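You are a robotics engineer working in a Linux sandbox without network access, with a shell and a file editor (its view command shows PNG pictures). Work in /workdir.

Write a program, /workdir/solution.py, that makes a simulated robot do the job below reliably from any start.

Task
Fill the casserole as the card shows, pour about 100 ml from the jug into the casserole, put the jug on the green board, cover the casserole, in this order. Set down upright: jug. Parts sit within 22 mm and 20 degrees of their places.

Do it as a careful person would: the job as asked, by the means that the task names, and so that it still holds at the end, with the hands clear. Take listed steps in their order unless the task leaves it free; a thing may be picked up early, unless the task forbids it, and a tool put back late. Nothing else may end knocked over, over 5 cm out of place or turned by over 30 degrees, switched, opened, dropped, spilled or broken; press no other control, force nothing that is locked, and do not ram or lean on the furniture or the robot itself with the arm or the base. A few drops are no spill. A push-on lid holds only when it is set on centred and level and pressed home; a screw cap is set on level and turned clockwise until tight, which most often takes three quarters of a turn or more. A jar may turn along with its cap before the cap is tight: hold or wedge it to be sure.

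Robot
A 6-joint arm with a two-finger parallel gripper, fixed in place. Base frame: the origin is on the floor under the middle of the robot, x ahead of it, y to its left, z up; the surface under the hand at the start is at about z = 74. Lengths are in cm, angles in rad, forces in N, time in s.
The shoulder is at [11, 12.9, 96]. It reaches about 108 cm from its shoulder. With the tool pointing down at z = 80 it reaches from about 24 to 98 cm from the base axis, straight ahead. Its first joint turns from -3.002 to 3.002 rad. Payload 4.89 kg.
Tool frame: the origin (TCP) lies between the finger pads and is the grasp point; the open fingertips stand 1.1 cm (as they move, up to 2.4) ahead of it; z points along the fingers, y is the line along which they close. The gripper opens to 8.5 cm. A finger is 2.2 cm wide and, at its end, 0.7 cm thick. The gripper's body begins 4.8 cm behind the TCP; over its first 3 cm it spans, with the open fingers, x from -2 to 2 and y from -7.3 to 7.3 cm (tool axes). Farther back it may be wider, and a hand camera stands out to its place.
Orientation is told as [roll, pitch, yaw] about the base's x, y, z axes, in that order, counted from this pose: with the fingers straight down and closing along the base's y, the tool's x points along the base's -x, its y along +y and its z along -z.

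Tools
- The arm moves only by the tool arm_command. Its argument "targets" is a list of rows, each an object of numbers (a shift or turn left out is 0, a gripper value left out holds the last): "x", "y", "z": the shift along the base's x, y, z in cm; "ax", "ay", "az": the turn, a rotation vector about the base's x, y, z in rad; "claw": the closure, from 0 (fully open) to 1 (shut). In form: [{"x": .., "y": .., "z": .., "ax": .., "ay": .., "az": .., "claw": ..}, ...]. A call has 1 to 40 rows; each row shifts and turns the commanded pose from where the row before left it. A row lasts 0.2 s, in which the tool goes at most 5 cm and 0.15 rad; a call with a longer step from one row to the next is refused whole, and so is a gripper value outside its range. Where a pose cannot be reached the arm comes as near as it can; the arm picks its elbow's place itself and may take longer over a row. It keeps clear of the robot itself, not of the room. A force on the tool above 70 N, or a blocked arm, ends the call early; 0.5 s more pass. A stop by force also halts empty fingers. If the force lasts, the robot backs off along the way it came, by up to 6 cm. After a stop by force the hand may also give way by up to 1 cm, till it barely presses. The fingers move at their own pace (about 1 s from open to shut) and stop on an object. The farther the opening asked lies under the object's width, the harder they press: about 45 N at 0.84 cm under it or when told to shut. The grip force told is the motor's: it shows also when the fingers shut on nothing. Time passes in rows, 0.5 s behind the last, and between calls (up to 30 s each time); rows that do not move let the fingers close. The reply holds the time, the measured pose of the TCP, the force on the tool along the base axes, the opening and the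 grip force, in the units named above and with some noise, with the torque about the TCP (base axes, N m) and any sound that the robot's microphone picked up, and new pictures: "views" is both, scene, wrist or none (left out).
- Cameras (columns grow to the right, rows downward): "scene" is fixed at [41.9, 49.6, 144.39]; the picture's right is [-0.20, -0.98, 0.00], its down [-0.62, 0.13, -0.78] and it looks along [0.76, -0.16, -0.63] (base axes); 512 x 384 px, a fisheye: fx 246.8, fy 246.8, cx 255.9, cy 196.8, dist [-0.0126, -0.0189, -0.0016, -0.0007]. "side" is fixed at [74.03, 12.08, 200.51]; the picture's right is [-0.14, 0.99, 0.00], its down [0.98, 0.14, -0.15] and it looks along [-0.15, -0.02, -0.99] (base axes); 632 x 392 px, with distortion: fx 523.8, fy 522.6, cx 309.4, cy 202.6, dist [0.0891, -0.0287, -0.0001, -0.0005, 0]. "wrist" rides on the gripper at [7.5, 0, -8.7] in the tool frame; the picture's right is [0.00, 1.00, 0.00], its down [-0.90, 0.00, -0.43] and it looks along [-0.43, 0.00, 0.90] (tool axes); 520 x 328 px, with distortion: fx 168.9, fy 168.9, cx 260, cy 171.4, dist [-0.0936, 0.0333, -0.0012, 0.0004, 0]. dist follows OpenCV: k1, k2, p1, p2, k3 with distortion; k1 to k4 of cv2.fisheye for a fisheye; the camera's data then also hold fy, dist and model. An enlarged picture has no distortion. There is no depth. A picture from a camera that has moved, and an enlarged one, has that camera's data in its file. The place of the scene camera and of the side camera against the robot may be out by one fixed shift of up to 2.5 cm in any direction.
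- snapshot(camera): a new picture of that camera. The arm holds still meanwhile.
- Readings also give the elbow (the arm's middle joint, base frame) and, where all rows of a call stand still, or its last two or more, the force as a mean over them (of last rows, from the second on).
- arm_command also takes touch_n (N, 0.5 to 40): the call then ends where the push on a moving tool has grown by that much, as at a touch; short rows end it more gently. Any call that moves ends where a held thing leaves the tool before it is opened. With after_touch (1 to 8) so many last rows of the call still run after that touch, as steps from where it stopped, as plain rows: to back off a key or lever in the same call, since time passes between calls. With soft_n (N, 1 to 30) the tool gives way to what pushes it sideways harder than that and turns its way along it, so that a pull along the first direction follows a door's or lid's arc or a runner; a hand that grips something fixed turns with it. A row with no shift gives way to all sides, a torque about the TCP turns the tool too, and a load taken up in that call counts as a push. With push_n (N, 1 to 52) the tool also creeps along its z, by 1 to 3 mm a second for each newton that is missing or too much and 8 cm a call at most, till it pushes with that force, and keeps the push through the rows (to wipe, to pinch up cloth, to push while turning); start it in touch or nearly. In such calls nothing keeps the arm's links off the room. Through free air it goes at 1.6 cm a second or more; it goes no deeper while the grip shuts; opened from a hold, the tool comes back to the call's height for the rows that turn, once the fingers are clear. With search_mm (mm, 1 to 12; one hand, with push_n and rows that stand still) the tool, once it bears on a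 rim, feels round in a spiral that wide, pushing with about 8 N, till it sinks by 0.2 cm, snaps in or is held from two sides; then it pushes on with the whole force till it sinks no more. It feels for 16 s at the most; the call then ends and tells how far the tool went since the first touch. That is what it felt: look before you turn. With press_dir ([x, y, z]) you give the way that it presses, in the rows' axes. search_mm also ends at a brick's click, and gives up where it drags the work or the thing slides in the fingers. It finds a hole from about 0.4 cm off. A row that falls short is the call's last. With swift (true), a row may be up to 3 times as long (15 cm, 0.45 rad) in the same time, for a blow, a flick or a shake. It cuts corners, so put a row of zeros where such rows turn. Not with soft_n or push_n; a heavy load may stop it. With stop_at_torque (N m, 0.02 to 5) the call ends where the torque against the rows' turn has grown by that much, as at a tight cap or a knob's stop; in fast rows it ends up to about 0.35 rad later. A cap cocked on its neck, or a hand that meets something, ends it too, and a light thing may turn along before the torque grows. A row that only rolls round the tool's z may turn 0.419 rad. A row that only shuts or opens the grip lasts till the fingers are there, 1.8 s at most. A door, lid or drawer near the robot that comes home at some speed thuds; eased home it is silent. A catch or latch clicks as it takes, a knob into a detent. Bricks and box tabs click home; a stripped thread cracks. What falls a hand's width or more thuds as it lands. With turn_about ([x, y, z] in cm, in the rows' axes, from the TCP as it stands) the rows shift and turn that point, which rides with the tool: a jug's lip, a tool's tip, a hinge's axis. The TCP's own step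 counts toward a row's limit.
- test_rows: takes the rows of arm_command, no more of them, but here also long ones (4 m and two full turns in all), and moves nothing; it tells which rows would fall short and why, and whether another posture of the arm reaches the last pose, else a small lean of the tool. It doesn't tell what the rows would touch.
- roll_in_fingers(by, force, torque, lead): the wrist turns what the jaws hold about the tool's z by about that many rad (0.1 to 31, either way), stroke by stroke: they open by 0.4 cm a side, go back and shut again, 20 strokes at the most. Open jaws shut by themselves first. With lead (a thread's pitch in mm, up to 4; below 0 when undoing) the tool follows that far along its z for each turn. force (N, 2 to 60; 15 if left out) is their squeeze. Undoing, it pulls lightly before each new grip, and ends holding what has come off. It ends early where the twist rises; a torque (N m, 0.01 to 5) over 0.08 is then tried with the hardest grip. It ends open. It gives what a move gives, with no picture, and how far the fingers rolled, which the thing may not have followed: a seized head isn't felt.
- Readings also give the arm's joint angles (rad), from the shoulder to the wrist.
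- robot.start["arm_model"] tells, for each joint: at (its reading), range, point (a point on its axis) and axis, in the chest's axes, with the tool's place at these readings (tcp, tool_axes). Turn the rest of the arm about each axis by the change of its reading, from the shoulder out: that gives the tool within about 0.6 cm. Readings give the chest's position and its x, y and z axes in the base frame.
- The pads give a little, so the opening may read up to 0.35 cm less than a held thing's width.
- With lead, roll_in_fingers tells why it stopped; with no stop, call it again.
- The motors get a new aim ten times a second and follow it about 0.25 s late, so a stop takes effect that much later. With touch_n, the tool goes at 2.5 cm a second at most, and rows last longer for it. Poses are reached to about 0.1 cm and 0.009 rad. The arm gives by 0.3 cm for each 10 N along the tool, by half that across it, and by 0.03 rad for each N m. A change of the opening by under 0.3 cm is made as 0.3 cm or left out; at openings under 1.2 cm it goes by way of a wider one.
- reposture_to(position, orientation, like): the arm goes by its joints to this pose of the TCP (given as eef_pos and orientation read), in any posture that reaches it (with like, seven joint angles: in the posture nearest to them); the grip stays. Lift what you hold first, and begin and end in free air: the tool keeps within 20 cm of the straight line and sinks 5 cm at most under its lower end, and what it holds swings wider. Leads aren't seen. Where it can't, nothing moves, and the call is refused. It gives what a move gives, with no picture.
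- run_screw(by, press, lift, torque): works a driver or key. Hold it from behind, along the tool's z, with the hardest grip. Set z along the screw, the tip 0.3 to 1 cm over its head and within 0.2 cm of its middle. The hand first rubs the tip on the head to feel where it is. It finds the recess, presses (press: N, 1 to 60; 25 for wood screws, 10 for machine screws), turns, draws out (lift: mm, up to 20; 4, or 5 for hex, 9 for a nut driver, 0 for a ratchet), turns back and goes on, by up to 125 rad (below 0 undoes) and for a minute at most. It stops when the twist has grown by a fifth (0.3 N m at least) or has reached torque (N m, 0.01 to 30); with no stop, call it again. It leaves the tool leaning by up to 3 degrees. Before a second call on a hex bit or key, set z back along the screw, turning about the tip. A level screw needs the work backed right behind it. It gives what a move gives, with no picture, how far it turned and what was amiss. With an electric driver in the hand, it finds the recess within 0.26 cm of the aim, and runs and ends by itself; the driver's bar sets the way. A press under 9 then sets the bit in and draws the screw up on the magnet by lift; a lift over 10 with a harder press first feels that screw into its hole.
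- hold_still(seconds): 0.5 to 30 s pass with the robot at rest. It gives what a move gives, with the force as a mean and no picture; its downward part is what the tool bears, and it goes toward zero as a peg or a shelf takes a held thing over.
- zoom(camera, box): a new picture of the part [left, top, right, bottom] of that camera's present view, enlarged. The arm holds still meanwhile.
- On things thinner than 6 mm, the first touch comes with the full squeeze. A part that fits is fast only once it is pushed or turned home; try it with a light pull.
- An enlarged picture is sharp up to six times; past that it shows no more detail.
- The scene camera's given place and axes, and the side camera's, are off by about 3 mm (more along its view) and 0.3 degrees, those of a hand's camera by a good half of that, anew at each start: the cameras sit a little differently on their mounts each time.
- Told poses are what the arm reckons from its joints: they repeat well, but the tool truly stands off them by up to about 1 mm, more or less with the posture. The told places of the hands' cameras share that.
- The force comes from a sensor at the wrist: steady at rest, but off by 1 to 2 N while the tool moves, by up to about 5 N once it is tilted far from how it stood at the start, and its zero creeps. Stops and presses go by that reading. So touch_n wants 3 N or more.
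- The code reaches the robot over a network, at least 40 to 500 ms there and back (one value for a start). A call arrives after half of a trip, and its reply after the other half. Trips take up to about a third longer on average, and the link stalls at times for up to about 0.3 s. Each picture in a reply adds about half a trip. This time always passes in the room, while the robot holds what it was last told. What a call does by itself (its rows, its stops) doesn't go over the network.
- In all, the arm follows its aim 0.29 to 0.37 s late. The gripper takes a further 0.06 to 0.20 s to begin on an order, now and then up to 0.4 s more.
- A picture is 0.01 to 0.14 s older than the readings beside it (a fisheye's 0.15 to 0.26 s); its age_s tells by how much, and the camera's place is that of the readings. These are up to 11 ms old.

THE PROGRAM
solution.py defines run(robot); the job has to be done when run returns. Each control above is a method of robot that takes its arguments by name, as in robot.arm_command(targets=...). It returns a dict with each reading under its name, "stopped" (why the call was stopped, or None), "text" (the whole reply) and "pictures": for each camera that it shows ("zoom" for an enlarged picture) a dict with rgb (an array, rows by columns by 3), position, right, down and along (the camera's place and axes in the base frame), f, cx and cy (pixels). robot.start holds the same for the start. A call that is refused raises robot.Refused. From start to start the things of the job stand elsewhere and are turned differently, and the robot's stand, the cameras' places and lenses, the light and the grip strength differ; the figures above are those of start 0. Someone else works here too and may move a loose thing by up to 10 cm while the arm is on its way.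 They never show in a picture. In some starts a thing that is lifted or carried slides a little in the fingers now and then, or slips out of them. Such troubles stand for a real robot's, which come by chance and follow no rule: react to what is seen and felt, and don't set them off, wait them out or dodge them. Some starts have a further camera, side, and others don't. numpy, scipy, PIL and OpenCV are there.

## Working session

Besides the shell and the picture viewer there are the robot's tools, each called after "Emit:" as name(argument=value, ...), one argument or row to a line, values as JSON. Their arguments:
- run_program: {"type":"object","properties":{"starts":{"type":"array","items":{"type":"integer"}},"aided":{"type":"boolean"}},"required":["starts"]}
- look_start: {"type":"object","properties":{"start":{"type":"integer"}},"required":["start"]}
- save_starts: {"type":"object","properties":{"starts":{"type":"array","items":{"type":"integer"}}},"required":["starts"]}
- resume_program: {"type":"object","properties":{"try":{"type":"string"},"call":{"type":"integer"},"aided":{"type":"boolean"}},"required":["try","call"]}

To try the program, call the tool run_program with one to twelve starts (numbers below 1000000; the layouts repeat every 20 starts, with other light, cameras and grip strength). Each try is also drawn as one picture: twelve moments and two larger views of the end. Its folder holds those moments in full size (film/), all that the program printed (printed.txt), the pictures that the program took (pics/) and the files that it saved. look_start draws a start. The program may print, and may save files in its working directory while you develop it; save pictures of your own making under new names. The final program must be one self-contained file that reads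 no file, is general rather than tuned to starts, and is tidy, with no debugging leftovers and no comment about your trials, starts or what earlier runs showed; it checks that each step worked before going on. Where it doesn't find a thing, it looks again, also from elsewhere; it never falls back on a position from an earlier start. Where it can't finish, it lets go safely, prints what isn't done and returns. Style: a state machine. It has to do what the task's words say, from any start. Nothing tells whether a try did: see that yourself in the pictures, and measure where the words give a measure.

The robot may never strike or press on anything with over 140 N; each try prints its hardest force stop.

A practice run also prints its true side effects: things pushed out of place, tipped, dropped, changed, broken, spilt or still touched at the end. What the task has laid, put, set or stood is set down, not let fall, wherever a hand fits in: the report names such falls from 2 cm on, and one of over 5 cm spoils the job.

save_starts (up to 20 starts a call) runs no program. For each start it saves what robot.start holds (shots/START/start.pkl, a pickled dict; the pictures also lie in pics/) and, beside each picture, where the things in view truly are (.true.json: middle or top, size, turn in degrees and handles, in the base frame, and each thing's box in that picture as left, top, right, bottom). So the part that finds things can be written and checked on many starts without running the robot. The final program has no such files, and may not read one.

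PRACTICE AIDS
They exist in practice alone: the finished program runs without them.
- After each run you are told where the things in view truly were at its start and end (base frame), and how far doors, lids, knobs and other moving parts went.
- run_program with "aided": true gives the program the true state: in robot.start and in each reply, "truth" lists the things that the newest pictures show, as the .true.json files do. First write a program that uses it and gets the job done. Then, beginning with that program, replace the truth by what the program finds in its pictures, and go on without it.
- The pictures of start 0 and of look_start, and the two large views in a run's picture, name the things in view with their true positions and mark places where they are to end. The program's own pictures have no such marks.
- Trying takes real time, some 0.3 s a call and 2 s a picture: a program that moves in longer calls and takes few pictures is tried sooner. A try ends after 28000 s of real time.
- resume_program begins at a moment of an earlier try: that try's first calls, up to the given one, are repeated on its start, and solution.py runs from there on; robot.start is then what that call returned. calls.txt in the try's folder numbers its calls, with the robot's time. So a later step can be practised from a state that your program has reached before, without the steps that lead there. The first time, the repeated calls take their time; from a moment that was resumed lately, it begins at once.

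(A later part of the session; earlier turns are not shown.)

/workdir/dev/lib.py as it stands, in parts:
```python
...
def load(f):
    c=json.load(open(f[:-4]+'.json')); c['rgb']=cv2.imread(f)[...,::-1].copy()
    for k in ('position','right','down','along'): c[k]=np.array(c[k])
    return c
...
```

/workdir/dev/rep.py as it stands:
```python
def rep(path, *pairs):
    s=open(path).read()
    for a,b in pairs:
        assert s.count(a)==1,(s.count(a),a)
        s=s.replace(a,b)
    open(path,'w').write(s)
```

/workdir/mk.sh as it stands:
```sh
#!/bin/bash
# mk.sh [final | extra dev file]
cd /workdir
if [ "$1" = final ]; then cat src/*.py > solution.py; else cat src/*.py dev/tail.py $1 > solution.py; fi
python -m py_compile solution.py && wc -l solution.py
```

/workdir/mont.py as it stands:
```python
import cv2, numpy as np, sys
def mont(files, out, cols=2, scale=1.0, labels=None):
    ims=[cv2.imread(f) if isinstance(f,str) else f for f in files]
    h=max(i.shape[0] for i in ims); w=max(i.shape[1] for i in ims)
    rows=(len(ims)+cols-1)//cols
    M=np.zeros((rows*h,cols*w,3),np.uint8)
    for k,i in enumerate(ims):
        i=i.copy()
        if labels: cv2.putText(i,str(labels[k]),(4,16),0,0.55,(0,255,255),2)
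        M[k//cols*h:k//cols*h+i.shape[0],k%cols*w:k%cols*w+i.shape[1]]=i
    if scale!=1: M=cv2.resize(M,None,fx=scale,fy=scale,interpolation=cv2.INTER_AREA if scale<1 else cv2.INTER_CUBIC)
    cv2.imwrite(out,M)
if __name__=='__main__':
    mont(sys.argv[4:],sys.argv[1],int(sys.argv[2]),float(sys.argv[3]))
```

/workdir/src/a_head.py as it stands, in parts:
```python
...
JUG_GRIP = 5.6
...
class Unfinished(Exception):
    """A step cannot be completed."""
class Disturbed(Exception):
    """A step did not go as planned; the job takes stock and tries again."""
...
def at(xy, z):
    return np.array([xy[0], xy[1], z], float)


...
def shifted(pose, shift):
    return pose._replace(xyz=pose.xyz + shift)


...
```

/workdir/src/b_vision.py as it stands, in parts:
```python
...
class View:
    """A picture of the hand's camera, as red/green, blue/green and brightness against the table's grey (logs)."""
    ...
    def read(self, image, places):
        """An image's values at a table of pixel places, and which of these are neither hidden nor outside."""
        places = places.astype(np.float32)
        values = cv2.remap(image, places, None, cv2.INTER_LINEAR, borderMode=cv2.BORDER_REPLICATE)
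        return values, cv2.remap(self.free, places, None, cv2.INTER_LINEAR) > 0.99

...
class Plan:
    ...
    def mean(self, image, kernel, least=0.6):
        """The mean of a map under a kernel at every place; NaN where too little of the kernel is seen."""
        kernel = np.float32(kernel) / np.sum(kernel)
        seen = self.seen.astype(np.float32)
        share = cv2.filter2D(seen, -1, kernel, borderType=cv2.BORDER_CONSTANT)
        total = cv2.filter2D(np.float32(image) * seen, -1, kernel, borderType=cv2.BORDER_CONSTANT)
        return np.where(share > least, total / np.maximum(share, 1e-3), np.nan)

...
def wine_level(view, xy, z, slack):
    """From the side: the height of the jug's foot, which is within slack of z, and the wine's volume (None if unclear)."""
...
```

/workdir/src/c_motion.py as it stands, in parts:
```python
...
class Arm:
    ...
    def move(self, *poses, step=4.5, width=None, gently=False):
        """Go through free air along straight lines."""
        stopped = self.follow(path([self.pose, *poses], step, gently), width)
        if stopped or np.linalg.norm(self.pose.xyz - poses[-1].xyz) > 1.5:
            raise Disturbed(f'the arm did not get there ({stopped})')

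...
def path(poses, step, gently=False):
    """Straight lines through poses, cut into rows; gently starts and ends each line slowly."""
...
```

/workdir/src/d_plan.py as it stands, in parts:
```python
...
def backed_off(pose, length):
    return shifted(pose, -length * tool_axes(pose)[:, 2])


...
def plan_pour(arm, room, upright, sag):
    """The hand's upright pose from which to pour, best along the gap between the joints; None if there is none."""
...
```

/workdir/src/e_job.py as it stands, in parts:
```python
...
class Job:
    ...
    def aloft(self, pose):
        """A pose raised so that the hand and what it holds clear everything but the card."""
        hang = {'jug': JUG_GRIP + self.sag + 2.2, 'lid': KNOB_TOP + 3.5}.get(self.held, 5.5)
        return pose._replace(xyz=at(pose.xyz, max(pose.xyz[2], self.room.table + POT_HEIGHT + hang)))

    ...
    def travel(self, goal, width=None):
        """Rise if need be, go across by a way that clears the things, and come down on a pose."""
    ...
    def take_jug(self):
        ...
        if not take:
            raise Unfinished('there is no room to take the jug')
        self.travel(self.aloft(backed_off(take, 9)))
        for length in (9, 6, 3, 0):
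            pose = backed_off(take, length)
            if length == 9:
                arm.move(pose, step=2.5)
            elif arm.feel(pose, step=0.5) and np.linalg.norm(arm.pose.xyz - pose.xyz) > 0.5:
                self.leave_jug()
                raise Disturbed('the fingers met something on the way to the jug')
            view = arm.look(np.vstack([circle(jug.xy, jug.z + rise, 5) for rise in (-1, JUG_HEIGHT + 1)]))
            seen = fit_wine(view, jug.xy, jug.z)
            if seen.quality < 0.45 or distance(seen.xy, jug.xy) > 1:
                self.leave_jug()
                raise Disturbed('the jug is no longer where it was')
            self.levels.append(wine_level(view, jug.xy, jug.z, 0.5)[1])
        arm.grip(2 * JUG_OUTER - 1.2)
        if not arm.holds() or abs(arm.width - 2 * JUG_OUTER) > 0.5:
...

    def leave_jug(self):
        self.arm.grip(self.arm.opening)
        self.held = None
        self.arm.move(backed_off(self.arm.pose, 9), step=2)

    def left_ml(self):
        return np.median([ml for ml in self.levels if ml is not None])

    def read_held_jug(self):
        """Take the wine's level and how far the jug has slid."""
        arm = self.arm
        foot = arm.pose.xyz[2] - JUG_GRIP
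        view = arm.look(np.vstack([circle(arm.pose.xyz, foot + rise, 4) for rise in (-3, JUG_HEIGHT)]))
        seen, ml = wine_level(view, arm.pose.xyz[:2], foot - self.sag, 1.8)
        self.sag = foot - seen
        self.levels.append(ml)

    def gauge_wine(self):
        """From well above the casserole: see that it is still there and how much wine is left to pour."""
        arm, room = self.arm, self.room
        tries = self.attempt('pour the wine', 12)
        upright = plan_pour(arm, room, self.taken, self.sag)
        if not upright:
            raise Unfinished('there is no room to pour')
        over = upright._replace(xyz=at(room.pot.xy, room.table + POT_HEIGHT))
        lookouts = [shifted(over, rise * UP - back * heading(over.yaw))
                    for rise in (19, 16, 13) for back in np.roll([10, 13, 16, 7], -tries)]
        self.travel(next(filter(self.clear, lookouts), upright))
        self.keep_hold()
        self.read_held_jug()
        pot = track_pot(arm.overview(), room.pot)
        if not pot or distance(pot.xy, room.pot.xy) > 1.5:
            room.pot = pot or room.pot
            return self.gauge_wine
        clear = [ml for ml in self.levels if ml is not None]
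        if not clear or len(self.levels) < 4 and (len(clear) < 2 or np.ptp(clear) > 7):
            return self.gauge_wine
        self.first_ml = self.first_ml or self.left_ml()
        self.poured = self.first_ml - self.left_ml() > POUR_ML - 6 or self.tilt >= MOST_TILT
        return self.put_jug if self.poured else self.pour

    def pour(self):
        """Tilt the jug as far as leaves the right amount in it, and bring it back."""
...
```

View /workdir/v/a.png

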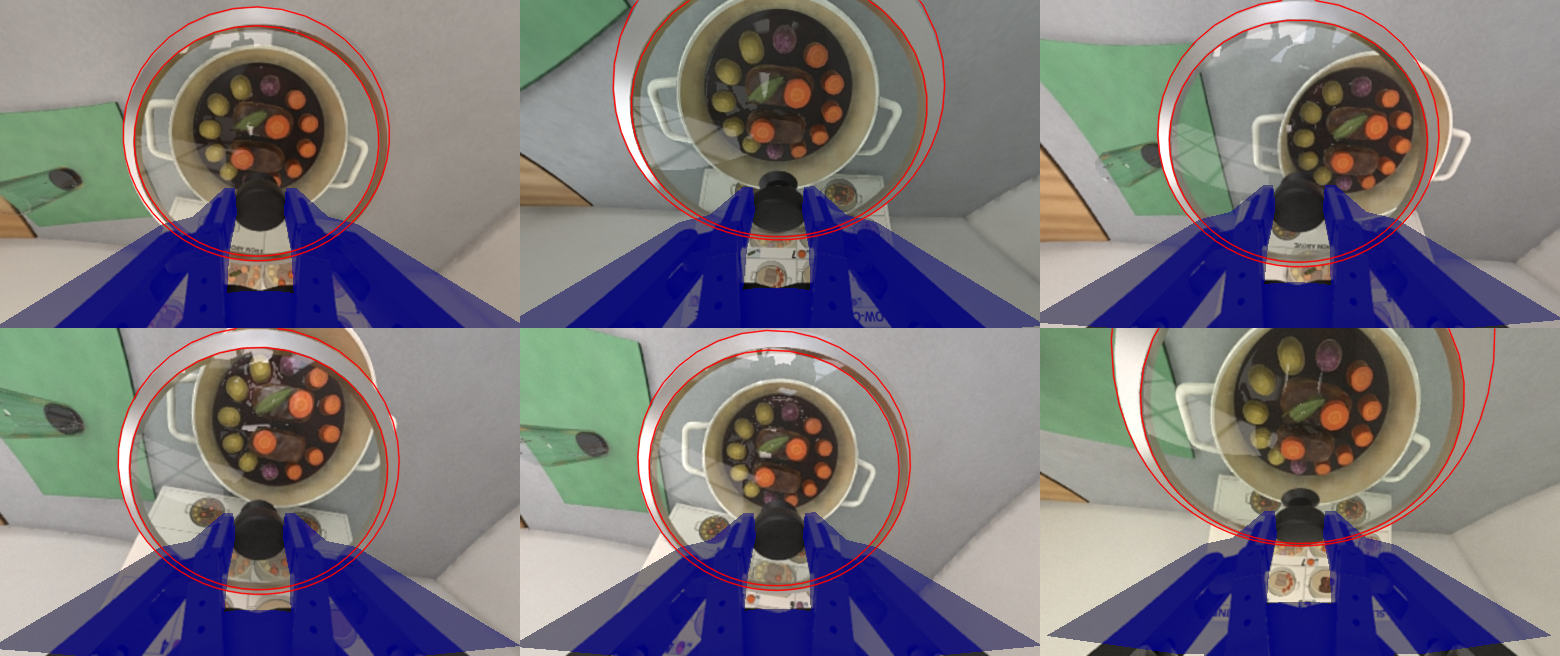

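```bash
cd /workdir && cat > dev/x_weigh.py <<'E'
def DEV(job):
    job.missing=lambda: []
    job.look_into_casserole=lambda: None
    arm=job.arm; pour=job.pour
    def weigh():
        out=[]
        for _ in range(6):
            r=arm.robot.hold_still(seconds=4); out.append((r['t'],r['ft_force'][2]))
        return np.array(out)
    def p():
        home=arm.pose; a=weigh(); st=pour(); job.travel(home); b=weigh()
        print('before',a[:,1],'after',b[:,1],'dt %.0f'%(b[0,0]-a[-1,0])); return st
    job.pour=p
    def back():
        print('own %.1f -> %.1f'%(job.first_ml,job.left_ml()), job.levels); raise Unfinished('dev')
    job.put_jug=back
E
./mk.sh dev/x_weigh.py
```

```text
1907 solution.py
```

Emit:
run_program(
  starts=[60,61,63],
  aided=true,
)

```text
start 60: the program ran to its end; ended at 157 s after 63 calls; force stops 0; side effects: none; picture: runs/030_start60/film.png
truly, at the start (base frame, cm): casserole middle [69.1, 12.6, 78.3], turned -93.0 degrees; seared beef joint middle [66.6, -20.4, 76.7], turned 19.0 degrees; seared beef joint middle [79.1, -16.9, 76.7], turned 13.0 degrees; carrot chunk middle [70.8, -46.9, 76.2], turned 73.0 degrees; carrot chunk middle [76.9, -45.2, 76.2], turned 19.0 degrees; carrot chunk middle [83.1, -43.5, 76.2], turned 159.0 degrees; carrot chunk middle [89.2, -41.8, 76.2], turned 68.0 degrees; carrot chunk middle [69.1, -40.9, 76.2], turned 61.0 degrees; potato half middle [67.4, -34.8, 76.0], turned 107.0 degrees; potato half middle [73.5, -33.1, 76.0], turned -163.0 degrees; potato half middle [79.7, -31.4, 76.0], turned 131.0 degrees; potato half middle [85.9, -29.6, 76.0], turned 52.0 degrees; potato half middle [87.6, -35.7, 76.0], turned 122.0 degrees; peeled shallot middle [75.2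, -39.1, 76.4], turned 22.0 degrees; peeled shallot middle [81.4, -37.4, 76.4], turned 103.0 degrees; carrot round middle [65.6, -28.3, 75.4], turned 129.0 degrees
truly, at the end (base frame, cm): casserole middle [69.1, 12.6, 78.3], turned -93.0 degrees; seared beef joint middle [66.6, -20.4, 76.7], turned 19.0 degrees; seared beef joint middle [79.1, -16.9, 76.7], turned 13.0 degrees; carrot chunk middle [70.8, -46.9, 76.2], turned 73.0 degrees; carrot chunk middle [76.9, -45.2, 76.2], turned 19.0 degrees; carrot chunk middle [83.1, -43.5, 76.2], turned 159.0 degrees; carrot chunk middle [89.2, -41.8, 76.2], turned 68.0 degrees; carrot chunk middle [69.1, -40.9, 76.2], turned 61.0 degrees; potato half middle [67.4, -34.8, 76.0], turned 107.0 degrees; potato half middle [73.5, -33.1, 76.0], turned -163.0 degrees; potato half middle [79.7, -31.4, 76.0], turned 131.0 degrees; potato half middle [85.9, -29.6, 76.0], turned 52.0 degrees; potato half middle [87.6, -35.7, 76.0], turned 122.0 degrees; peeled shallot middle [75.2, -39.1, 76.4], turned 22.0 degrees; peeled shallot middle [81.4, -37.4, 76.4], turned 103.0 degrees; carrot round middle [65.6, -28.3, 75.4], turned 129.0 degrees
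before [-3.  -3.  -3.  -2.7 -3.3 -2.8] after [-2.3 -2.1 -1.9 -1.5 -2.3 -2.7] dt 32
own 118.7 -> 19.0 [np.float64(18.725058945167277), np.float64(19.292822078589516)]
Stopped: dev. Not done: putting the jug on the board, covering the casserole.

start 61: the program ran to its end; ended at 184 s after 63 calls; force stops 0; side effects: none; picture: runs/030_start61/film.png
truly, at the start (base frame, cm): casserole middle [62.4, 13.7, 78.3], turned -81.0 degrees; seared beef joint middle [41.8, -12.7, 76.7], turned -8.0 degrees; seared beef joint middle [54.5, -15.4, 76.7], turned -14.0 degrees; carrot chunk middle [33.4, -38.3, 76.2], turned 45.0 degrees; carrot chunk middle [39.7, -39.6, 76.2], turned -8.0 degrees; carrot chunk middle [45.9, -40.8, 76.2], turned 132.0 degrees; carrot chunk middle [52.2, -42.1, 76.2], turned 41.0 degrees; carrot chunk middle [34.7, -32.1, 76.2], turned 34.0 degrees; potato half middle [35.9, -25.9, 76.0], turned 80.0 degrees; potato half middle [42.2, -27.2, 76.0], turned 170.0 degrees; potato half middle [48.5, -28.5, 76.0], turned 104.0 degrees; potato half middle [54.7, -29.8, 76.0], turned 24.0 degrees; potato half middle [53.5, -36.0, 76.0], turned 95.0 degrees; peeled shallot middle [40.9, -33.4, 76.4], turned -5.0 degrees; peeled shallot middle [47.2, -34.7, 76.4], turned 76.0 degrees; carrot round middle [37.3, -19.4, 75.4], turned 102.0 degrees
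truly, at the end (base frame, cm): casserole middle [62.4, 13.7, 78.3], turned -81.0 degrees; seared beef joint middle [41.8, -12.7, 76.7], turned -8.0 degrees; seared beef joint middle [54.5, -15.4, 76.7], turned -14.0 degrees; carrot chunk middle [33.4, -38.3, 76.2], turned 45.0 degrees; carrot chunk middle [39.7, -39.6, 76.2], turned -8.0 degrees; carrot chunk middle [45.9, -40.8, 76.2], turned 132.0 degrees; carrot chunk middle [52.2, -42.1, 76.2], turned 41.0 degrees; carrot chunk middle [34.7, -32.1, 76.2], turned 34.0 degrees; potato half middle [35.9, -25.9, 76.0], turned 80.0 degrees; potato half middle [42.2, -27.2, 76.0], turned 170.0 degrees; potato half middle [48.5, -28.5, 76.0], turned 104.0 degrees; potato half middle [54.7, -29.8, 76.0], turned 24.0 degrees; potato half middle [53.5, -36.0, 76.0], turned 95.0 degrees; peeled shallot middle [40.9, -33.4, 76.4], turned -5.0 degrees; peeled shallot middle [47.2, -34.7, 76.4], turned 76.0 degrees; carrot round middle [37.3, -19.4, 75.4], turned 102.0 degrees
before [-2.5 -2.4 -2.2 -2.6 -2.7 -1.9] after [-2.  -1.6 -1.8 -1.5 -1.3 -1.6] dt 35
own 118.7 -> 16.4 [np.float64(18.725058945167277), np.float64(14.098600749738432)]
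Stopped: dev. Not done: putting the jug on the board, covering the casserole.

start 63: the program ran to its end; ended at 158 s after 63 calls; force stops 0; side effects: none; picture: runs/030_start63/film.png
truly, at the start (base frame, cm): casserole middle [68.6, 18.2, 78.3], turned -92.0 degrees; seared beef joint middle [40.9, -22.4, 76.7], turned 82.0 degrees; seared beef joint middle [43.3, -9.6, 76.7], turned 77.0 degrees; carrot chunk middle [66.6, -30.4, 76.2], turned 136.0 degrees; carrot chunk middle [67.8, -24.1, 76.2], turned 83.0 degrees; carrot chunk middle [68.9, -17.8, 76.2], turned -137.0 degrees; carrot chunk middle [70.1, -11.5, 76.2], turned 132.0 degrees; carrot chunk middle [60.4, -29.2, 76.2], turned 125.0 degrees; potato half middle [54.2, -28.0, 76.0], turned 171.0 degrees; potato half middle [55.4, -21.7, 76.0], turned -99.0 degrees; potato half middle [56.6, -15.4, 76.0], turned -165.0 degrees; potato half middle [57.7, -9.2, 76.0], turned 115.0 degrees; potato half middle [63.9, -10.3, 76.0], turned -174.0 degrees; peeled shallot middle [61.6, -22.9, 76.4], turned 86.0 degrees; peeled shallot middle [62.8, -16.6, 76.4], turned 167.0 degrees; carrot round middle [47.6, -26.8, 75.4], turned -167.0 degrees
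truly, at the end (base frame, cm): casserole middle [68.6, 18.2, 78.3], turned -92.0 degrees; seared beef joint middle [40.9, -22.4, 76.7], turned 82.0 degrees; seared beef joint middle [43.3, -9.6, 76.7], turned 77.0 degrees; carrot chunk middle [66.6, -30.4, 76.2], turned 136.0 degrees; carrot chunk middle [67.8, -24.1, 76.2], turned 83.0 degrees; carrot chunk middle [68.9, -17.8, 76.2], turned -137.0 degrees; carrot chunk middle [70.1, -11.5, 76.2], turned 132.0 degrees; carrot chunk middle [60.4, -29.2, 76.2], turned 125.0 degrees; potato half middle [54.2, -28.0, 76.0], turned 171.0 degrees; potato half middle [55.4, -21.7, 76.0], turned -99.0 degrees; potato half middle [56.6, -15.4, 76.0], turned -165.0 degrees; potato half middle [57.7, -9.2, 76.0], turned 115.0 degrees; potato half middle [63.9, -10.3, 76.0], turned -174.0 degrees; peeled shallot middle [61.6, -22.9, 76.4], turned 86.0 degrees; peeled shallot middle [62.8, -16.6, 76.4], turned 167.0 degrees; carrot round middle [47.6, -26.8, 75.4], turned -167.0 degrees
before [-2.1 -2.2 -2.3 -2.1 -2.1 -2.3] after [-1.9 -1.8 -1.7 -1.8 -1.8 -1.6] dt 32
own 118.0 -> 17.5 [np.float64(17.983027326760123), np.float64(17.066727223367813)]
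Stopped: dev. Not done: putting the jug on the board, covering the casserole.
```

```bash
cd /workdir && python - <<'E'
import glob,re
import numpy as np
A=[];B=[];F=[]
for f in sorted(glob.glob('runs/0[123]*/log.txt')):
    if f<'runs/013': continue
    L=open(f).read().split('\n'); idx=[i for i,l in enumerate(L) if 'STATE pour' in l or l.endswith('STATE p')]
    if not idx: continue
    def fz(l): return float(re.search(r'N \[ *([-\d.]+) +([-\d.]+) +([-\d.]+) *\]',l)[3])
    i=idx[0]; before=[l for l in L[:i] if '#' in l]; after=[l for l in L[i:] if '#' in l]
    up=[l for l in after[:6] if ' p4' in l or ' p3' in l and ' p-' not in l]
    lv=[float(m[1]) for l in L[:i] if (m:=re.search(r'wine_level -> \[[\d.]+, ([\d.]+)',l))]
    F.append(np.median(lv))
    if len(up)>=3: A.append(fz(up[1])-fz(up[0])); B.append(fz(up[2])-fz(before[-1]))
print(np.round(F)); 
for X in (A,B): print(np.round(X,1),np.mean(X).round(2),(np.std(X)/len(X)**.5).round(2))
E
```

```text
[121. 119. 119. 118. 119. 119. 119. 117. 119. 119. 120. 119. 119. 119.
 119. 119. 119. 119. 118. 119. 118. 118. 119. 117. 119. 120. 119. 119.
 118.]
[ 0.5  0.7  1.4  0.9  0.1  0.8 -0.2  0.7  1.2  0.7  0.7  0.6  0.9  0.4
  1.1  0.5  1.   0.7 -0.3  0.8  0.4  1.   0.4  0.9  0.5  0.   0.9  0.1
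  0.9] 0.63 0.07
[1.4 1.1 1.6 0.5 1.4 1.4 0.5 1.3 1.1 1.1 1.1 0.7 0.5 1.1 1.1 1.4 1.3 0.5
 0.8 0.3 0.4 0.8 0.5 0.8 0.3 0.3 0.9 0.7 0.6] 0.88 0.07
```

```bash
cd /workdir && grep wine_level runs/027_start55/log.txt | tail -4 && cat > dev/x_spill.py <<'E'
def DEV(job):
    job.missing=lambda: []
    job.look_into_casserole=lambda: None
    arm,room=job.arm,job.room; pour=job.pour
    def p():
        pot=room.pot; pouring0=globals()['pouring']; job.travel(job.aloft(arm.pose))
        up=plan_pour(arm,room,job.taken,job.sag); plan0=globals()['plan_pour']; globals()['plan_pour']=lambda *a: up
        globals()['pouring']=lambda *a: shifted(pouring0(*a),at(room.board.xy-pot.xy,1.0))
        try: return pour()
        finally: globals()['pouring']=pouring0; globals()['plan_pour']=plan0
    job.pour=p
    def back():
        print('own %.1f -> %.1f'%(job.first_ml,job.left_ml()), np.round(job.levels)); raise Unfinished('dev')
    job.put_jug=back
E
./mk.sh dev/x_spill.py
```

```text
 102.0      wine_level -> [96.16, 117.24]
 106.0      wine_level -> [96.14, 118.73]
 137.3      wine_level -> [96.10, 21.52]
 153.9      wine_level -> [84.74, 20.78]
1905 solution.py
```

Emit:
run_program(
  starts=[61,63,71],
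  aided=true,
)

```text
start 61: the program ran to its end; ended at 130 s after 51 calls; force stops 0; side effects: spilled 102 ml or g; something was spilt; picture: runs/031_start61/film.png
truly, at the start (base frame, cm): casserole middle [62.4, 13.7, 78.3], turned -81.0 degrees; seared beef joint middle [41.8, -12.7, 76.7], turned -8.0 degrees; seared beef joint middle [54.5, -15.4, 76.7], turned -14.0 degrees; carrot chunk middle [33.4, -38.3, 76.2], turned 45.0 degrees; carrot chunk middle [39.7, -39.6, 76.2], turned -8.0 degrees; carrot chunk middle [45.9, -40.8, 76.2], turned 132.0 degrees; carrot chunk middle [52.2, -42.1, 76.2], turned 41.0 degrees; carrot chunk middle [34.7, -32.1, 76.2], turned 34.0 degrees; potato half middle [35.9, -25.9, 76.0], turned 80.0 degrees; potato half middle [42.2, -27.2, 76.0], turned 170.0 degrees; potato half middle [48.5, -28.5, 76.0], turned 104.0 degrees; potato half middle [54.7, -29.8, 76.0], turned 24.0 degrees; potato half middle [53.5, -36.0, 76.0], turned 95.0 degrees; peeled shallot middle [40.9, -33.4, 76.4], turned -5.0 degrees; peeled shallot middle [47.2, -34.7, 76.4], turned 76.0 degrees; carrot round middle [37.3, -19.4, 75.4], turned 102.0 degrees
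truly, at the end (base frame, cm): casserole middle [62.4, 13.7, 78.3], turned -81.0 degrees; seared beef joint middle [41.8, -12.7, 76.7], turned -8.0 degrees; seared beef joint middle [54.5, -15.4, 76.7], turned -14.0 degrees; carrot chunk middle [33.4, -38.3, 76.2], turned 45.0 degrees; carrot chunk middle [39.7, -39.6, 76.2], turned -8.0 degrees; carrot chunk middle [45.9, -40.8, 76.2], turned 132.0 degrees; carrot chunk middle [52.2, -42.1, 76.2], turned 41.0 degrees; carrot chunk middle [34.7, -32.1, 76.2], turned 34.0 degrees; potato half middle [35.9, -25.9, 76.0], turned 80.0 degrees; potato half middle [42.2, -27.2, 76.0], turned 170.0 degrees; potato half middle [48.5, -28.5, 76.0], turned 104.0 degrees; potato half middle [54.7, -29.8, 76.0], turned 24.0 degrees; potato half middle [53.5, -36.0, 76.0], turned 95.0 degrees; peeled shallot middle [40.9, -33.4, 76.4], turned -5.0 degrees; peeled shallot middle [47.2, -34.7, 76.4], turned 76.0 degrees; carrot round middle [37.3, -19.4, 75.4], turned 102.0 degrees
own 118.0 -> 17.5 [18. 17.]
Stopped: dev. Not done: putting the jug on the board, covering the casserole.

start 63: the program ran to its end; ended at 108 s after 51 calls; force stops 0; side effects: spilled 100 ml or g; something was spilt; picture: runs/031_start63/film.png
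truly, at the start (base frame, cm): casserole middle [68.6, 18.2, 78.3], turned -92.0 degrees; seared beef joint middle [40.9, -22.4, 76.7], turned 82.0 degrees; seared beef joint middle [43.3, -9.6, 76.7], turned 77.0 degrees; carrot chunk middle [66.6, -30.4, 76.2], turned 136.0 degrees; carrot chunk middle [67.8, -24.1, 76.2], turned 83.0 degrees; carrot chunk middle [68.9, -17.8, 76.2], turned -137.0 degrees; carrot chunk middle [70.1, -11.5, 76.2], turned 132.0 degrees; carrot chunk middle [60.4, -29.2, 76.2], turned 125.0 degrees; potato half middle [54.2, -28.0, 76.0], turned 171.0 degrees; potato half middle [55.4, -21.7, 76.0], turned -99.0 degrees; potato half middle [56.6, -15.4, 76.0], turned -165.0 degrees; potato half middle [57.7, -9.2, 76.0], turned 115.0 degrees; potato half middle [63.9, -10.3, 76.0], turned -174.0 degrees; peeled shallot middle [61.6, -22.9, 76.4], turned 86.0 degrees; peeled shallot middle [62.8, -16.6, 76.4], turned 167.0 degrees; carrot round middle [47.6, -26.8, 75.4], turned -167.0 degrees
truly, at the end (base frame, cm): casserole middle [68.6, 18.2, 78.3], turned -92.0 degrees; seared beef joint middle [40.9, -22.4, 76.7], turned 82.0 degrees; seared beef joint middle [43.3, -9.6, 76.7], turned 77.0 degrees; carrot chunk middle [66.6, -30.4, 76.2], turned 136.0 degrees; carrot chunk middle [67.8, -24.1, 76.2], turned 83.0 degrees; carrot chunk middle [68.9, -17.8, 76.2], turned -137.0 degrees; carrot chunk middle [70.1, -11.5, 76.2], turned 132.0 degrees; carrot chunk middle [60.4, -29.2, 76.2], turned 125.0 degrees; potato half middle [54.2, -28.0, 76.0], turned 171.0 degrees; potato half middle [55.4, -21.7, 76.0], turned -99.0 degrees; potato half middle [56.6, -15.4, 76.0], turned -165.0 degrees; potato half middle [57.7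, -9.2, 76.0], turned 115.0 degrees; potato half middle [63.9, -10.3, 76.0], turned -174.0 degrees; peeled shallot middle [61.6, -22.9, 76.4], turned 86.0 degrees; peeled shallot middle [62.8, -16.6, 76.4], turned 167.0 degrees; carrot round middle [47.6, -26.8, 75.4], turned -167.0 degrees
own 119.5 -> 19.8 [19. 20.]
Stopped: dev. Not done: putting the jug on the board, covering the casserole.

start 71: the program ran to its end; ended at 120 s after 51 calls; force stops 0; side effects: spilled 102 ml or g; something was spilt; picture: runs/031_start71/film.png
truly, at the start (base frame, cm): casserole middle [64.0, 19.6, 78.3], turned -93.0 degrees; seared beef joint middle [35.7, -20.4, 76.7], turned 91.0 degrees; seared beef joint middle [36.1, -7.5, 76.7], turned 86.0 degrees; carrot chunk middle [62.2, -24.5, 76.2], turned 145.0 degrees; carrot chunk middle [62.5, -18.1, 76.2], turned 91.0 degrees; carrot chunk middle [62.7, -11.7, 76.2], turned -129.0 degrees; carrot chunk middle [62.9, -5.3, 76.2], turned 141.0 degrees; carrot chunk middle [55.9, -24.3, 76.2], turned 133.0 degrees; potato half middle [49.6, -24.0, 76.0], turned 179.0 degrees; potato half middle [49.9, -17.6, 76.0], turned -90.0 degrees; potato half middle [50.1, -11.3, 76.0], turned -156.0 degrees; potato half middle [50.3, -4.9, 76.0], turned 124.0 degrees; potato half middle [56.6, -5.1, 76.0], turned -165.0 degrees; peeled shallot middle [56.2, -17.9, 76.4], turned 95.0 degrees; peeled shallot middle [56.4, -11.5, 76.4], turned 175.0 degrees; carrot round middle [42.9, -23.8, 75.4], turned -159.0 degrees
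truly, at the end (base frame, cm): casserole middle [64.0, 19.6, 78.3], turned -93.0 degrees; seared beef joint middle [35.7, -20.4, 76.7], turned 91.0 degrees; seared beef joint middle [36.1, -7.5, 76.7], turned 86.0 degrees; carrot chunk middle [62.2, -24.5, 76.2], turned 145.0 degrees; carrot chunk middle [62.5, -18.1, 76.2], turned 91.0 degrees; carrot chunk middle [62.7, -11.7, 76.2], turned -129.0 degrees; carrot chunk middle [62.9, -5.3, 76.2], turned 141.0 degrees; carrot chunk middle [55.9, -24.3, 76.2], turned 133.0 degrees; potato half middle [49.6, -24.0, 76.0], turned 179.0 degrees; potato half middle [49.9, -17.6, 76.0], turned -90.0 degrees; potato half middle [50.1, -11.3, 76.0], turned -156.0 degrees; potato half middle [50.3, -4.9, 76.0], turned 124.0 degrees; potato half middle [56.6, -5.1, 76.0], turned -165.0 degrees; peeled shallot middle [56.2, -17.9, 76.4], turned 95.0 degrees; peeled shallot middle [56.4, -11.5, 76.4], turned 175.0 degrees; carrot round middle [42.9, -23.8, 75.4], turned -159.0 degrees
own 118.7 -> 18.6 [19. 19.]
Stopped: dev. Not done: putting the jug on the board, covering the casserole.
```

```bash
cd /workdir && sed -n '/^def wine_level/,$p' src/b_vision.py; cat > dev/t31.py <<'E'
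exec(open('/workdir/dev/lib.py').read())
ims=[]
for f in sorted(glob.glob('runs/0[123]*/data.pkl')):
    if f<'runs/016': continue
    d=pickle.load(open(f,'rb')); out=[]
    for e in d['log']:
        if e['by']=='read_held_jug':
            v=View(e['pic'],e['grey'],e['xyz'],e['axes'],e['width']); foot=e['xyz'][2]-JUG_GRIP
            seen,ml=wine_level(v,e['xyz'][:2],foot,1.8); out.append('%.0f:%.1f/%s'%(e['xyz'][2]-74,foot-seen,ml and round(ml)))
            if abs(foot-seen)>0.7 or ml is None: ims.append(cv2.resize(e['pic']['rgb'][...,::-1],None,fx=(k:=300/e['pic']['rgb'].shape[0]),fy=k))
    if out: print(f[5:-9],*out)
if ims: mont(ims[:8],'v/a.png',4,1)
E
python dev/t31.py
```

```text
def wine_level(view, xy, z, slack):
    """From the side: the height of the jug's foot, which is within slack of z, and the wine's volume (None if unclear)."""
    heights = z + np.arange(-slack - 1, JUG_HEIGHT + 1, 0.04)
    sides = bearing(view.eye[:2] - xy) + np.radians([-44, -36, -28, -20, 20, 28, 36, 44])
    walls = []
    for angles in (sides, np.pi + 2 * sides.mean() - sides):
        ring_points = np.c_[np.cos(angles), np.sin(angles), np.zeros(len(angles))] * JUG_BORE
        shade, _ = view.probe(view.colour[..., 2], at(xy, 0) + ring_points[:, None] + heights[None, :, None] * UP)
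        walls.append(shade)
    near, outline = walls[0], np.where(heights < view.eye[2], walls[1], walls[0])
    steps = [np.median(gaussian_filter1d(shade, 2.5, axis=1, order=1), 0) * 6 for shade in (near, outline)]
    floor = np.where(np.abs(heights - z - JUG_FLOOR) < slack, steps[0], 0).argmin()
    darkest = np.median(near[:, floor + 5:floor + 12])
    lighter = np.median(near, 0) > darkest + 0.55
    beyond = np.cumsum(lighter & (heights > heights[floor] + 0.3)) * 0.04
    score = np.where(heights > heights[floor] + 0.1, np.minimum(steps[1], 0.8) + np.abs(steps[0]).clip(0, 0.4) - beyond, -9)
    if steps[0][floor] > -0.15 or score.max() < 0.3:
        return z, None
    return heights[floor] - JUG_FLOOR, np.pi * JUG_BORE ** 2 * (heights[score.argmax()] - heights[floor])
016_start11 28:-0.1/119 28:-0.2/16 16:-0.1/18
016_start12 27:-0.1/119 28:-0.1/18 16:-0.1/17
016_start13 28:-0.2/116 27:-0.3/15 16:-0.2/16
016_start14 28:-0.1/119 28:-0.1/18 16:-0.1/18
017_start15 28:-0.1/117 28:0.8/34 28:-0.1/16 28:-0.1/17 16:-0.1/16
017_start16 28:0.0/119 27:0.0/19 16:0.0/19
017_start17 28:-0.3/116 27:-0.4/16 16:-0.4/16
017_start18 28:-0.3/116 27:1.7/55 16:-0.2/19
017_start5 28:-0.1/119 27:0.8/33 28:0.3/24 27:0.3/24 17:0.2/2
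018_start19 28:-0.2/116 28:-0.2/19 16:-0.0/20
018_start3 28:-0.1/117 28:1.7/53 28:0.2/20 28:0.2/21 27:1.1/19 17:0.6/10
018_start4 28:-0.2/116 28:-0.1/18 16:-0.1/17
020_start23 28:-0.1/120 28:0.8/34 28:-0.1/19 28:-0.1/19 16:-0.1/19
024_start40 28:-0.1/117 28:1.7/53 16:-0.1/18
024_start41 28:-0.2/117 27:1.7/45 17:0.3/19
024_start42 28:-0.1/119 28:-0.1/19 16:0.0/19
024_start46 28:-0.1/118 28:0.8/36 28:-0.1/20 28:-0.1/19 16:-0.1/19
024_start47 28:-0.2/118 28:-0.1/23 16:-0.0/22
024_start48 28:-0.1/116 28:0.7/31 28:0.1/20 28:0.1/20 16:0.1/20
027_start50 28:-0.2/116 27:-0.1/117 27:-0.2/17 16:-0.2/17
027_start52 22:-0.3/115 28:-0.2/117 28:-0.2/18 16:-0.3/2
027_start55 28:-0.2/117 28:-0.2/117 28:-0.1/22 16:-0.1/20
028_start50 28:-0.3/116 28:-0.3/116 28:-0.3/16 16:-0.3/16
028_start52 22:1.5/4 28:-0.1/119 28:-0.2/24 16:-0.2/26
028_start55 28:-0.3/115 28:-0.3/116 28:-0.2/22 16:-0.1/22
030_start60 28:-0.1/119 28:-0.1/19
030_start61 28:-0.2/116 28:-0.3/14
030_start63 28:-0.1/117 28:-0.1/16
031_start61 28:-0.3/115 28:-0.3/17
031_start63 28:0.1/120 28:0.0/20
031_start71 28:-0.1/119 28:-0.1/19
```

View /workdir/v/a.png

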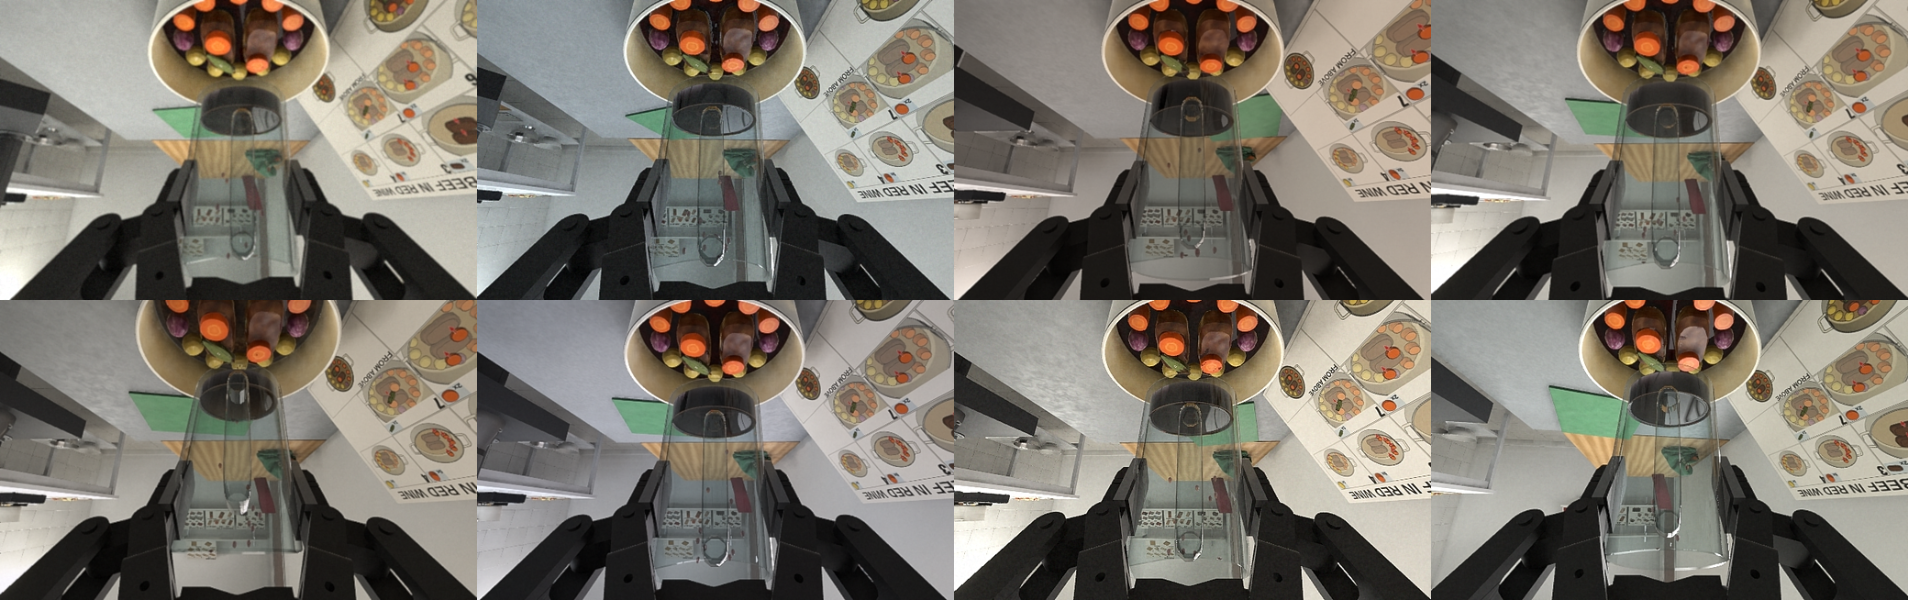

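```bash
cd /workdir && cat > /tmp/p6.py <<'E'
import sys; sys.path.insert(0,'dev')
from rep import rep
rep('src/e_job.py',("np.roll([10, 13, 16, 7], -tries)","np.roll([6, 12, 10, 8], -tries)"),
("foot - self.sag, 1.8)","foot - self.sag, 0.75)"),
('''                self.leave_jug()
                raise Disturbed('the fingers met''','''                self.leave_jug(9 - length)
                raise Disturbed('the fingers met'''),
('''                self.leave_jug()
                raise Disturbed('the jug is no''','''                self.leave_jug(9 - length)
                raise Disturbed('the jug is no'''),
("    def leave_jug(self):","    def leave_jug(self, length=9):"),
("self.arm.move(backed_off(self.arm.pose, 9), step=2)","self.arm.move(backed_off(self.arm.pose, length), step=2)"))
E
python /tmp/p6.py; sed -i 's/out=\[\]$/out=[]; sag=0/; s/wine_level(v,e\[.xyz.\]\[:2\],foot,1.8);/wine_level(v,e["xyz"][:2],foot-sag,0.75); sag=foot-seen;/' dev/t31.py; python dev/t31.py | grep -v '^03\|^016'; sed -n 1,118p src/b_vision.py
```

```text
017_start15 28:-0.1/118 28:-0.1/17 28:-0.1/17 28:-0.1/16 16:-0.2/16
017_start16 28:0.0/119 27:0.0/19 16:-0.0/19
017_start17 28:-0.4/116 27:-0.4/16 16:-0.4/16
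017_start18 28:-0.3/116 27:-0.3/18 16:-0.2/19
017_start5 28:-0.1/119 27:0.2/23 28:0.2/24 27:0.2/24 17:0.2/2
018_start19 28:-0.2/116 28:-0.2/19 16:-0.0/20
018_start3 28:-0.1/117 28:-0.2/19 28:0.2/21 28:0.2/21 27:0.2/None 17:0.6/10
018_start4 28:-0.2/117 28:-0.1/18 16:-0.1/17
020_start23 28:-0.0/120 28:-0.1/19 28:-0.1/19 28:-0.0/19 16:-0.1/19
024_start40 28:-0.2/117 28:-0.3/16 16:-0.1/19
024_start41 28:-0.2/116 27:0.3/19 17:0.3/19
024_start42 28:-0.1/118 28:-0.1/19 16:0.0/19
024_start46 28:-0.2/118 28:-0.2/18 28:-0.1/20 28:-0.1/19 16:-0.1/19
024_start47 28:-0.2/117 28:-0.1/23 16:-0.0/22
024_start48 28:-0.1/118 28:0.7/30 28:0.1/20 28:0.1/21 16:0.2/21
027_start50 28:-0.2/116 27:-0.1/117 27:-0.2/18 16:-0.2/17
027_start52 22:-0.4/114 28:-0.2/117 28:-0.3/17 16:-0.2/2
027_start55 28:-0.2/117 28:-0.2/117 28:-0.1/22 16:-0.0/21
028_start50 28:-0.3/116 28:-0.3/116 28:-0.3/16 16:-0.3/16
028_start52 22:-0.0/121 28:-0.1/119 28:-0.2/24 16:-0.2/27
028_start55 28:-0.3/116 28:-0.3/116 28:-0.2/23 16:-0.1/22

# ---------------------------------------------------------------- pictures

def pixels(camera, points):
    """Where points of the room appear in a camera's picture; far outside it if they are not ahead of it."""
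    offset = np.asarray(points, float) - camera['position']
    depth = offset @ camera['along']
    ahead = np.maximum(depth, 1e-3)
    x, y = offset @ camera['right'] / ahead, offset @ camera['down'] / ahead
    if camera.get('dist') is not None:
        k1, k2, p1, p2, k3 = camera['dist']
        square = x * x + y * y
        bounded = np.minimum(square, 4.5)
        gain = 1 + k1 * bounded + k2 * bounded ** 2 + k3 * bounded ** 3
        x, y = (x * gain + 2 * p1 * x * y + p2 * (square + 2 * x * x),
                y * gain + 2 * p2 * x * y + p1 * (square + 2 * y * y))
    found = np.stack([camera['cx'] + camera['f'] * x, camera['cy'] + camera.get('fy', camera['f']) * y], -1)
    return np.where(depth[..., None] > 1e-3, np.clip(found, -1e4, 1e4), -1e4)


def neutral_grey(rgb):
    """The commonest nearly neutral colour of a picture."""
    colours = cv2.GaussianBlur(rgb, (0, 0), 2)[::3, ::3].reshape(-1, 3) + 4.0
    colours = colours[colours.min(1) > 0.5 * np.median(colours)]
    tint = np.log(colours[:, [0, 2]] / colours[:, [1]])
    centre = np.zeros(2)
    for reach in (0.3, 0.2, 0.12, 0.08):
        near = np.linalg.norm(tint - centre, axis=1) < reach
        if near.any():
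            centre, grey = np.median(tint[near], 0), np.median(colours[near], 0)
        elif reach == 0.3:
            return np.median(colours, 0)
    return grey


def table_grey(view, pot, otherwise):
    """The colour of the bare table on the robot's side of the casserole."""
    plan = Plan(view, pot.xy, pot.z, 26, 0.5)
    bare = plan.seen & (plan.apart(pot.xy) > 19) & (plan.apart((0, 0)) < np.hypot(*pot.xy) + 5)
    bare &= np.hypot(plan.colour[..., 0], plan.colour[..., 1]) < 0.15
    return np.median(plan.draw(view.camera['rgb'])[bare], 0) + 4.0 if bare.sum() > 100 else otherwise


class View:
    """A picture of the hand's camera, as red/green, blue/green and brightness against the table's grey (logs)."""

    def __init__(self, picture, grey, position, axes, width):
        self.camera, self.likenesses = picture, {}
        self.eye = np.asarray(picture['position'], float)
        logs = np.log((cv2.GaussianBlur(picture['rgb'].astype(np.float32), (0, 0), 0.9) + 4) / np.float32(grey))
        self.colour = np.dstack([logs[..., 0] - logs[..., 1], logs[..., 2] - logs[..., 1], logs.mean(2)])
        self.free = np.ones(logs.shape[:2], np.float32)
        corners = np.array(list(itertools.product((-1.05, 1.05), repeat=3)))
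        finger = np.vstack([ball[:3] + ball[3] * corners for ball in finger_balls(width) if ball[2] > -6.5])
        pad = finger[finger[:, 2] > fingertip(width) - 4]
        links = np.vstack([finger[finger[:, 2] < fingertip(width) - 3], [[2, 1, -6.3], [2, 7, -6.3]]])
        for part in (pad, pad * [1, -1, 1], links, links * [1, -1, 1], circle((0, 0), -6.3, 3.3)):
            outline = pixels(picture, part @ axes.T + position)
            cv2.fillConvexPoly(self.free, cv2.convexHull(np.round(outline).astype(np.int32)), 0)

    def read(self, image, places):
        """An image's values at a table of pixel places, and which of these are neither hidden nor outside."""
        places = places.astype(np.float32)
        values = cv2.remap(image, places, None, cv2.INTER_LINEAR, borderMode=cv2.BORDER_REPLICATE)
        return values, cv2.remap(self.free, places, None, cv2.INTER_LINEAR) > 0.99

    def probe(self, image, points):
        """An image's values where a table of points of the room appears."""
        return self.read(image, pixels(self.camera, points))

    def likeness(self, colour):
        """How much each pixel has a colour."""
        if colour not in self.likenesses:
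            red, blue, shade = cv2.split(cv2.GaussianBlur(self.colour, (0, 0), 0.8))
            off, chroma = wrap(np.degrees(np.arctan2(blue, red)) - colour.hue, 360), np.hypot(red, blue)
            vivid = chroma * np.exp(shade)
            margins = [chroma / colour.chroma * 3 - 2, (vivid - colour.vivid[0]) / 0.08, (colour.vivid[1] - vivid) / 0.08]
            self.likenesses[colour] = np.float32(np.exp(-(off / colour.spread) ** 4) * np.clip(np.min(margins, 0), 0, 1))
        return self.likenesses[colour]


class Plan:
    """A view redrawn as a map of a level plane."""

    def __init__(self, view, xy, z, half, step):
        self.view, self.step = view, step
        span = np.arange(-half, half + step / 2, step)
        x, y = np.meshgrid(xy[0] + span, xy[1] + span)
        self.points = np.dstack([x, y, np.full_like(x, z)])
        self.places = pixels(view.camera, self.points)
        self.colour, self.seen = view.read(view.colour, self.places)

    def draw(self, image):
        return self.view.read(image, self.places)[0]

    def mean(self, image, kernel, least=0.6):
        """The mean of a map under a kernel at every place; NaN where too little of the kernel is seen."""
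        kernel = np.float32(kernel) / np.sum(kernel)
        seen = self.seen.astype(np.float32)
        share = cv2.filter2D(seen, -1, kernel, borderType=cv2.BORDER_CONSTANT)
        total = cv2.filter2D(np.float32(image) * seen, -1, kernel, borderType=cv2.BORDER_CONSTANT)
        return np.where(share > least, total / np.maximum(share, 1e-3), np.nan)

    def band(self, image, inner, outer, least=0.6):
        count = int(outer / self.step) + 1
        radius = np.hypot(*np.mgrid[-count:count + 1, -count:count + 1]) * self.step
        return self.mean(image, (radius >= inner) & (radius <= outer), least)

    def apart(self, xy):
        return np.hypot(self.points[..., 0] - xy[0], self.points[..., 1] - xy[1])

    def peaks(self, score, least, gap, most):
        """The best places of a score as (xy, score, cell), best first."""
        score, found = np.nan_to_num(score, nan=-9.0), []
        while len(found) < most and score.max() > least:
            cell = np.unravel_index(score.argmax(), score.shape)
            found.append((self.points[cell][:2], float(score[cell]), cell))
            score = np.where(self.apart(self.points[cell]) < gap, -9.0, score)
```

```bash
cd /workdir && ./mk.sh && cp -r src /tmp/src_ctx3
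```

```text
1891 solution.py
```

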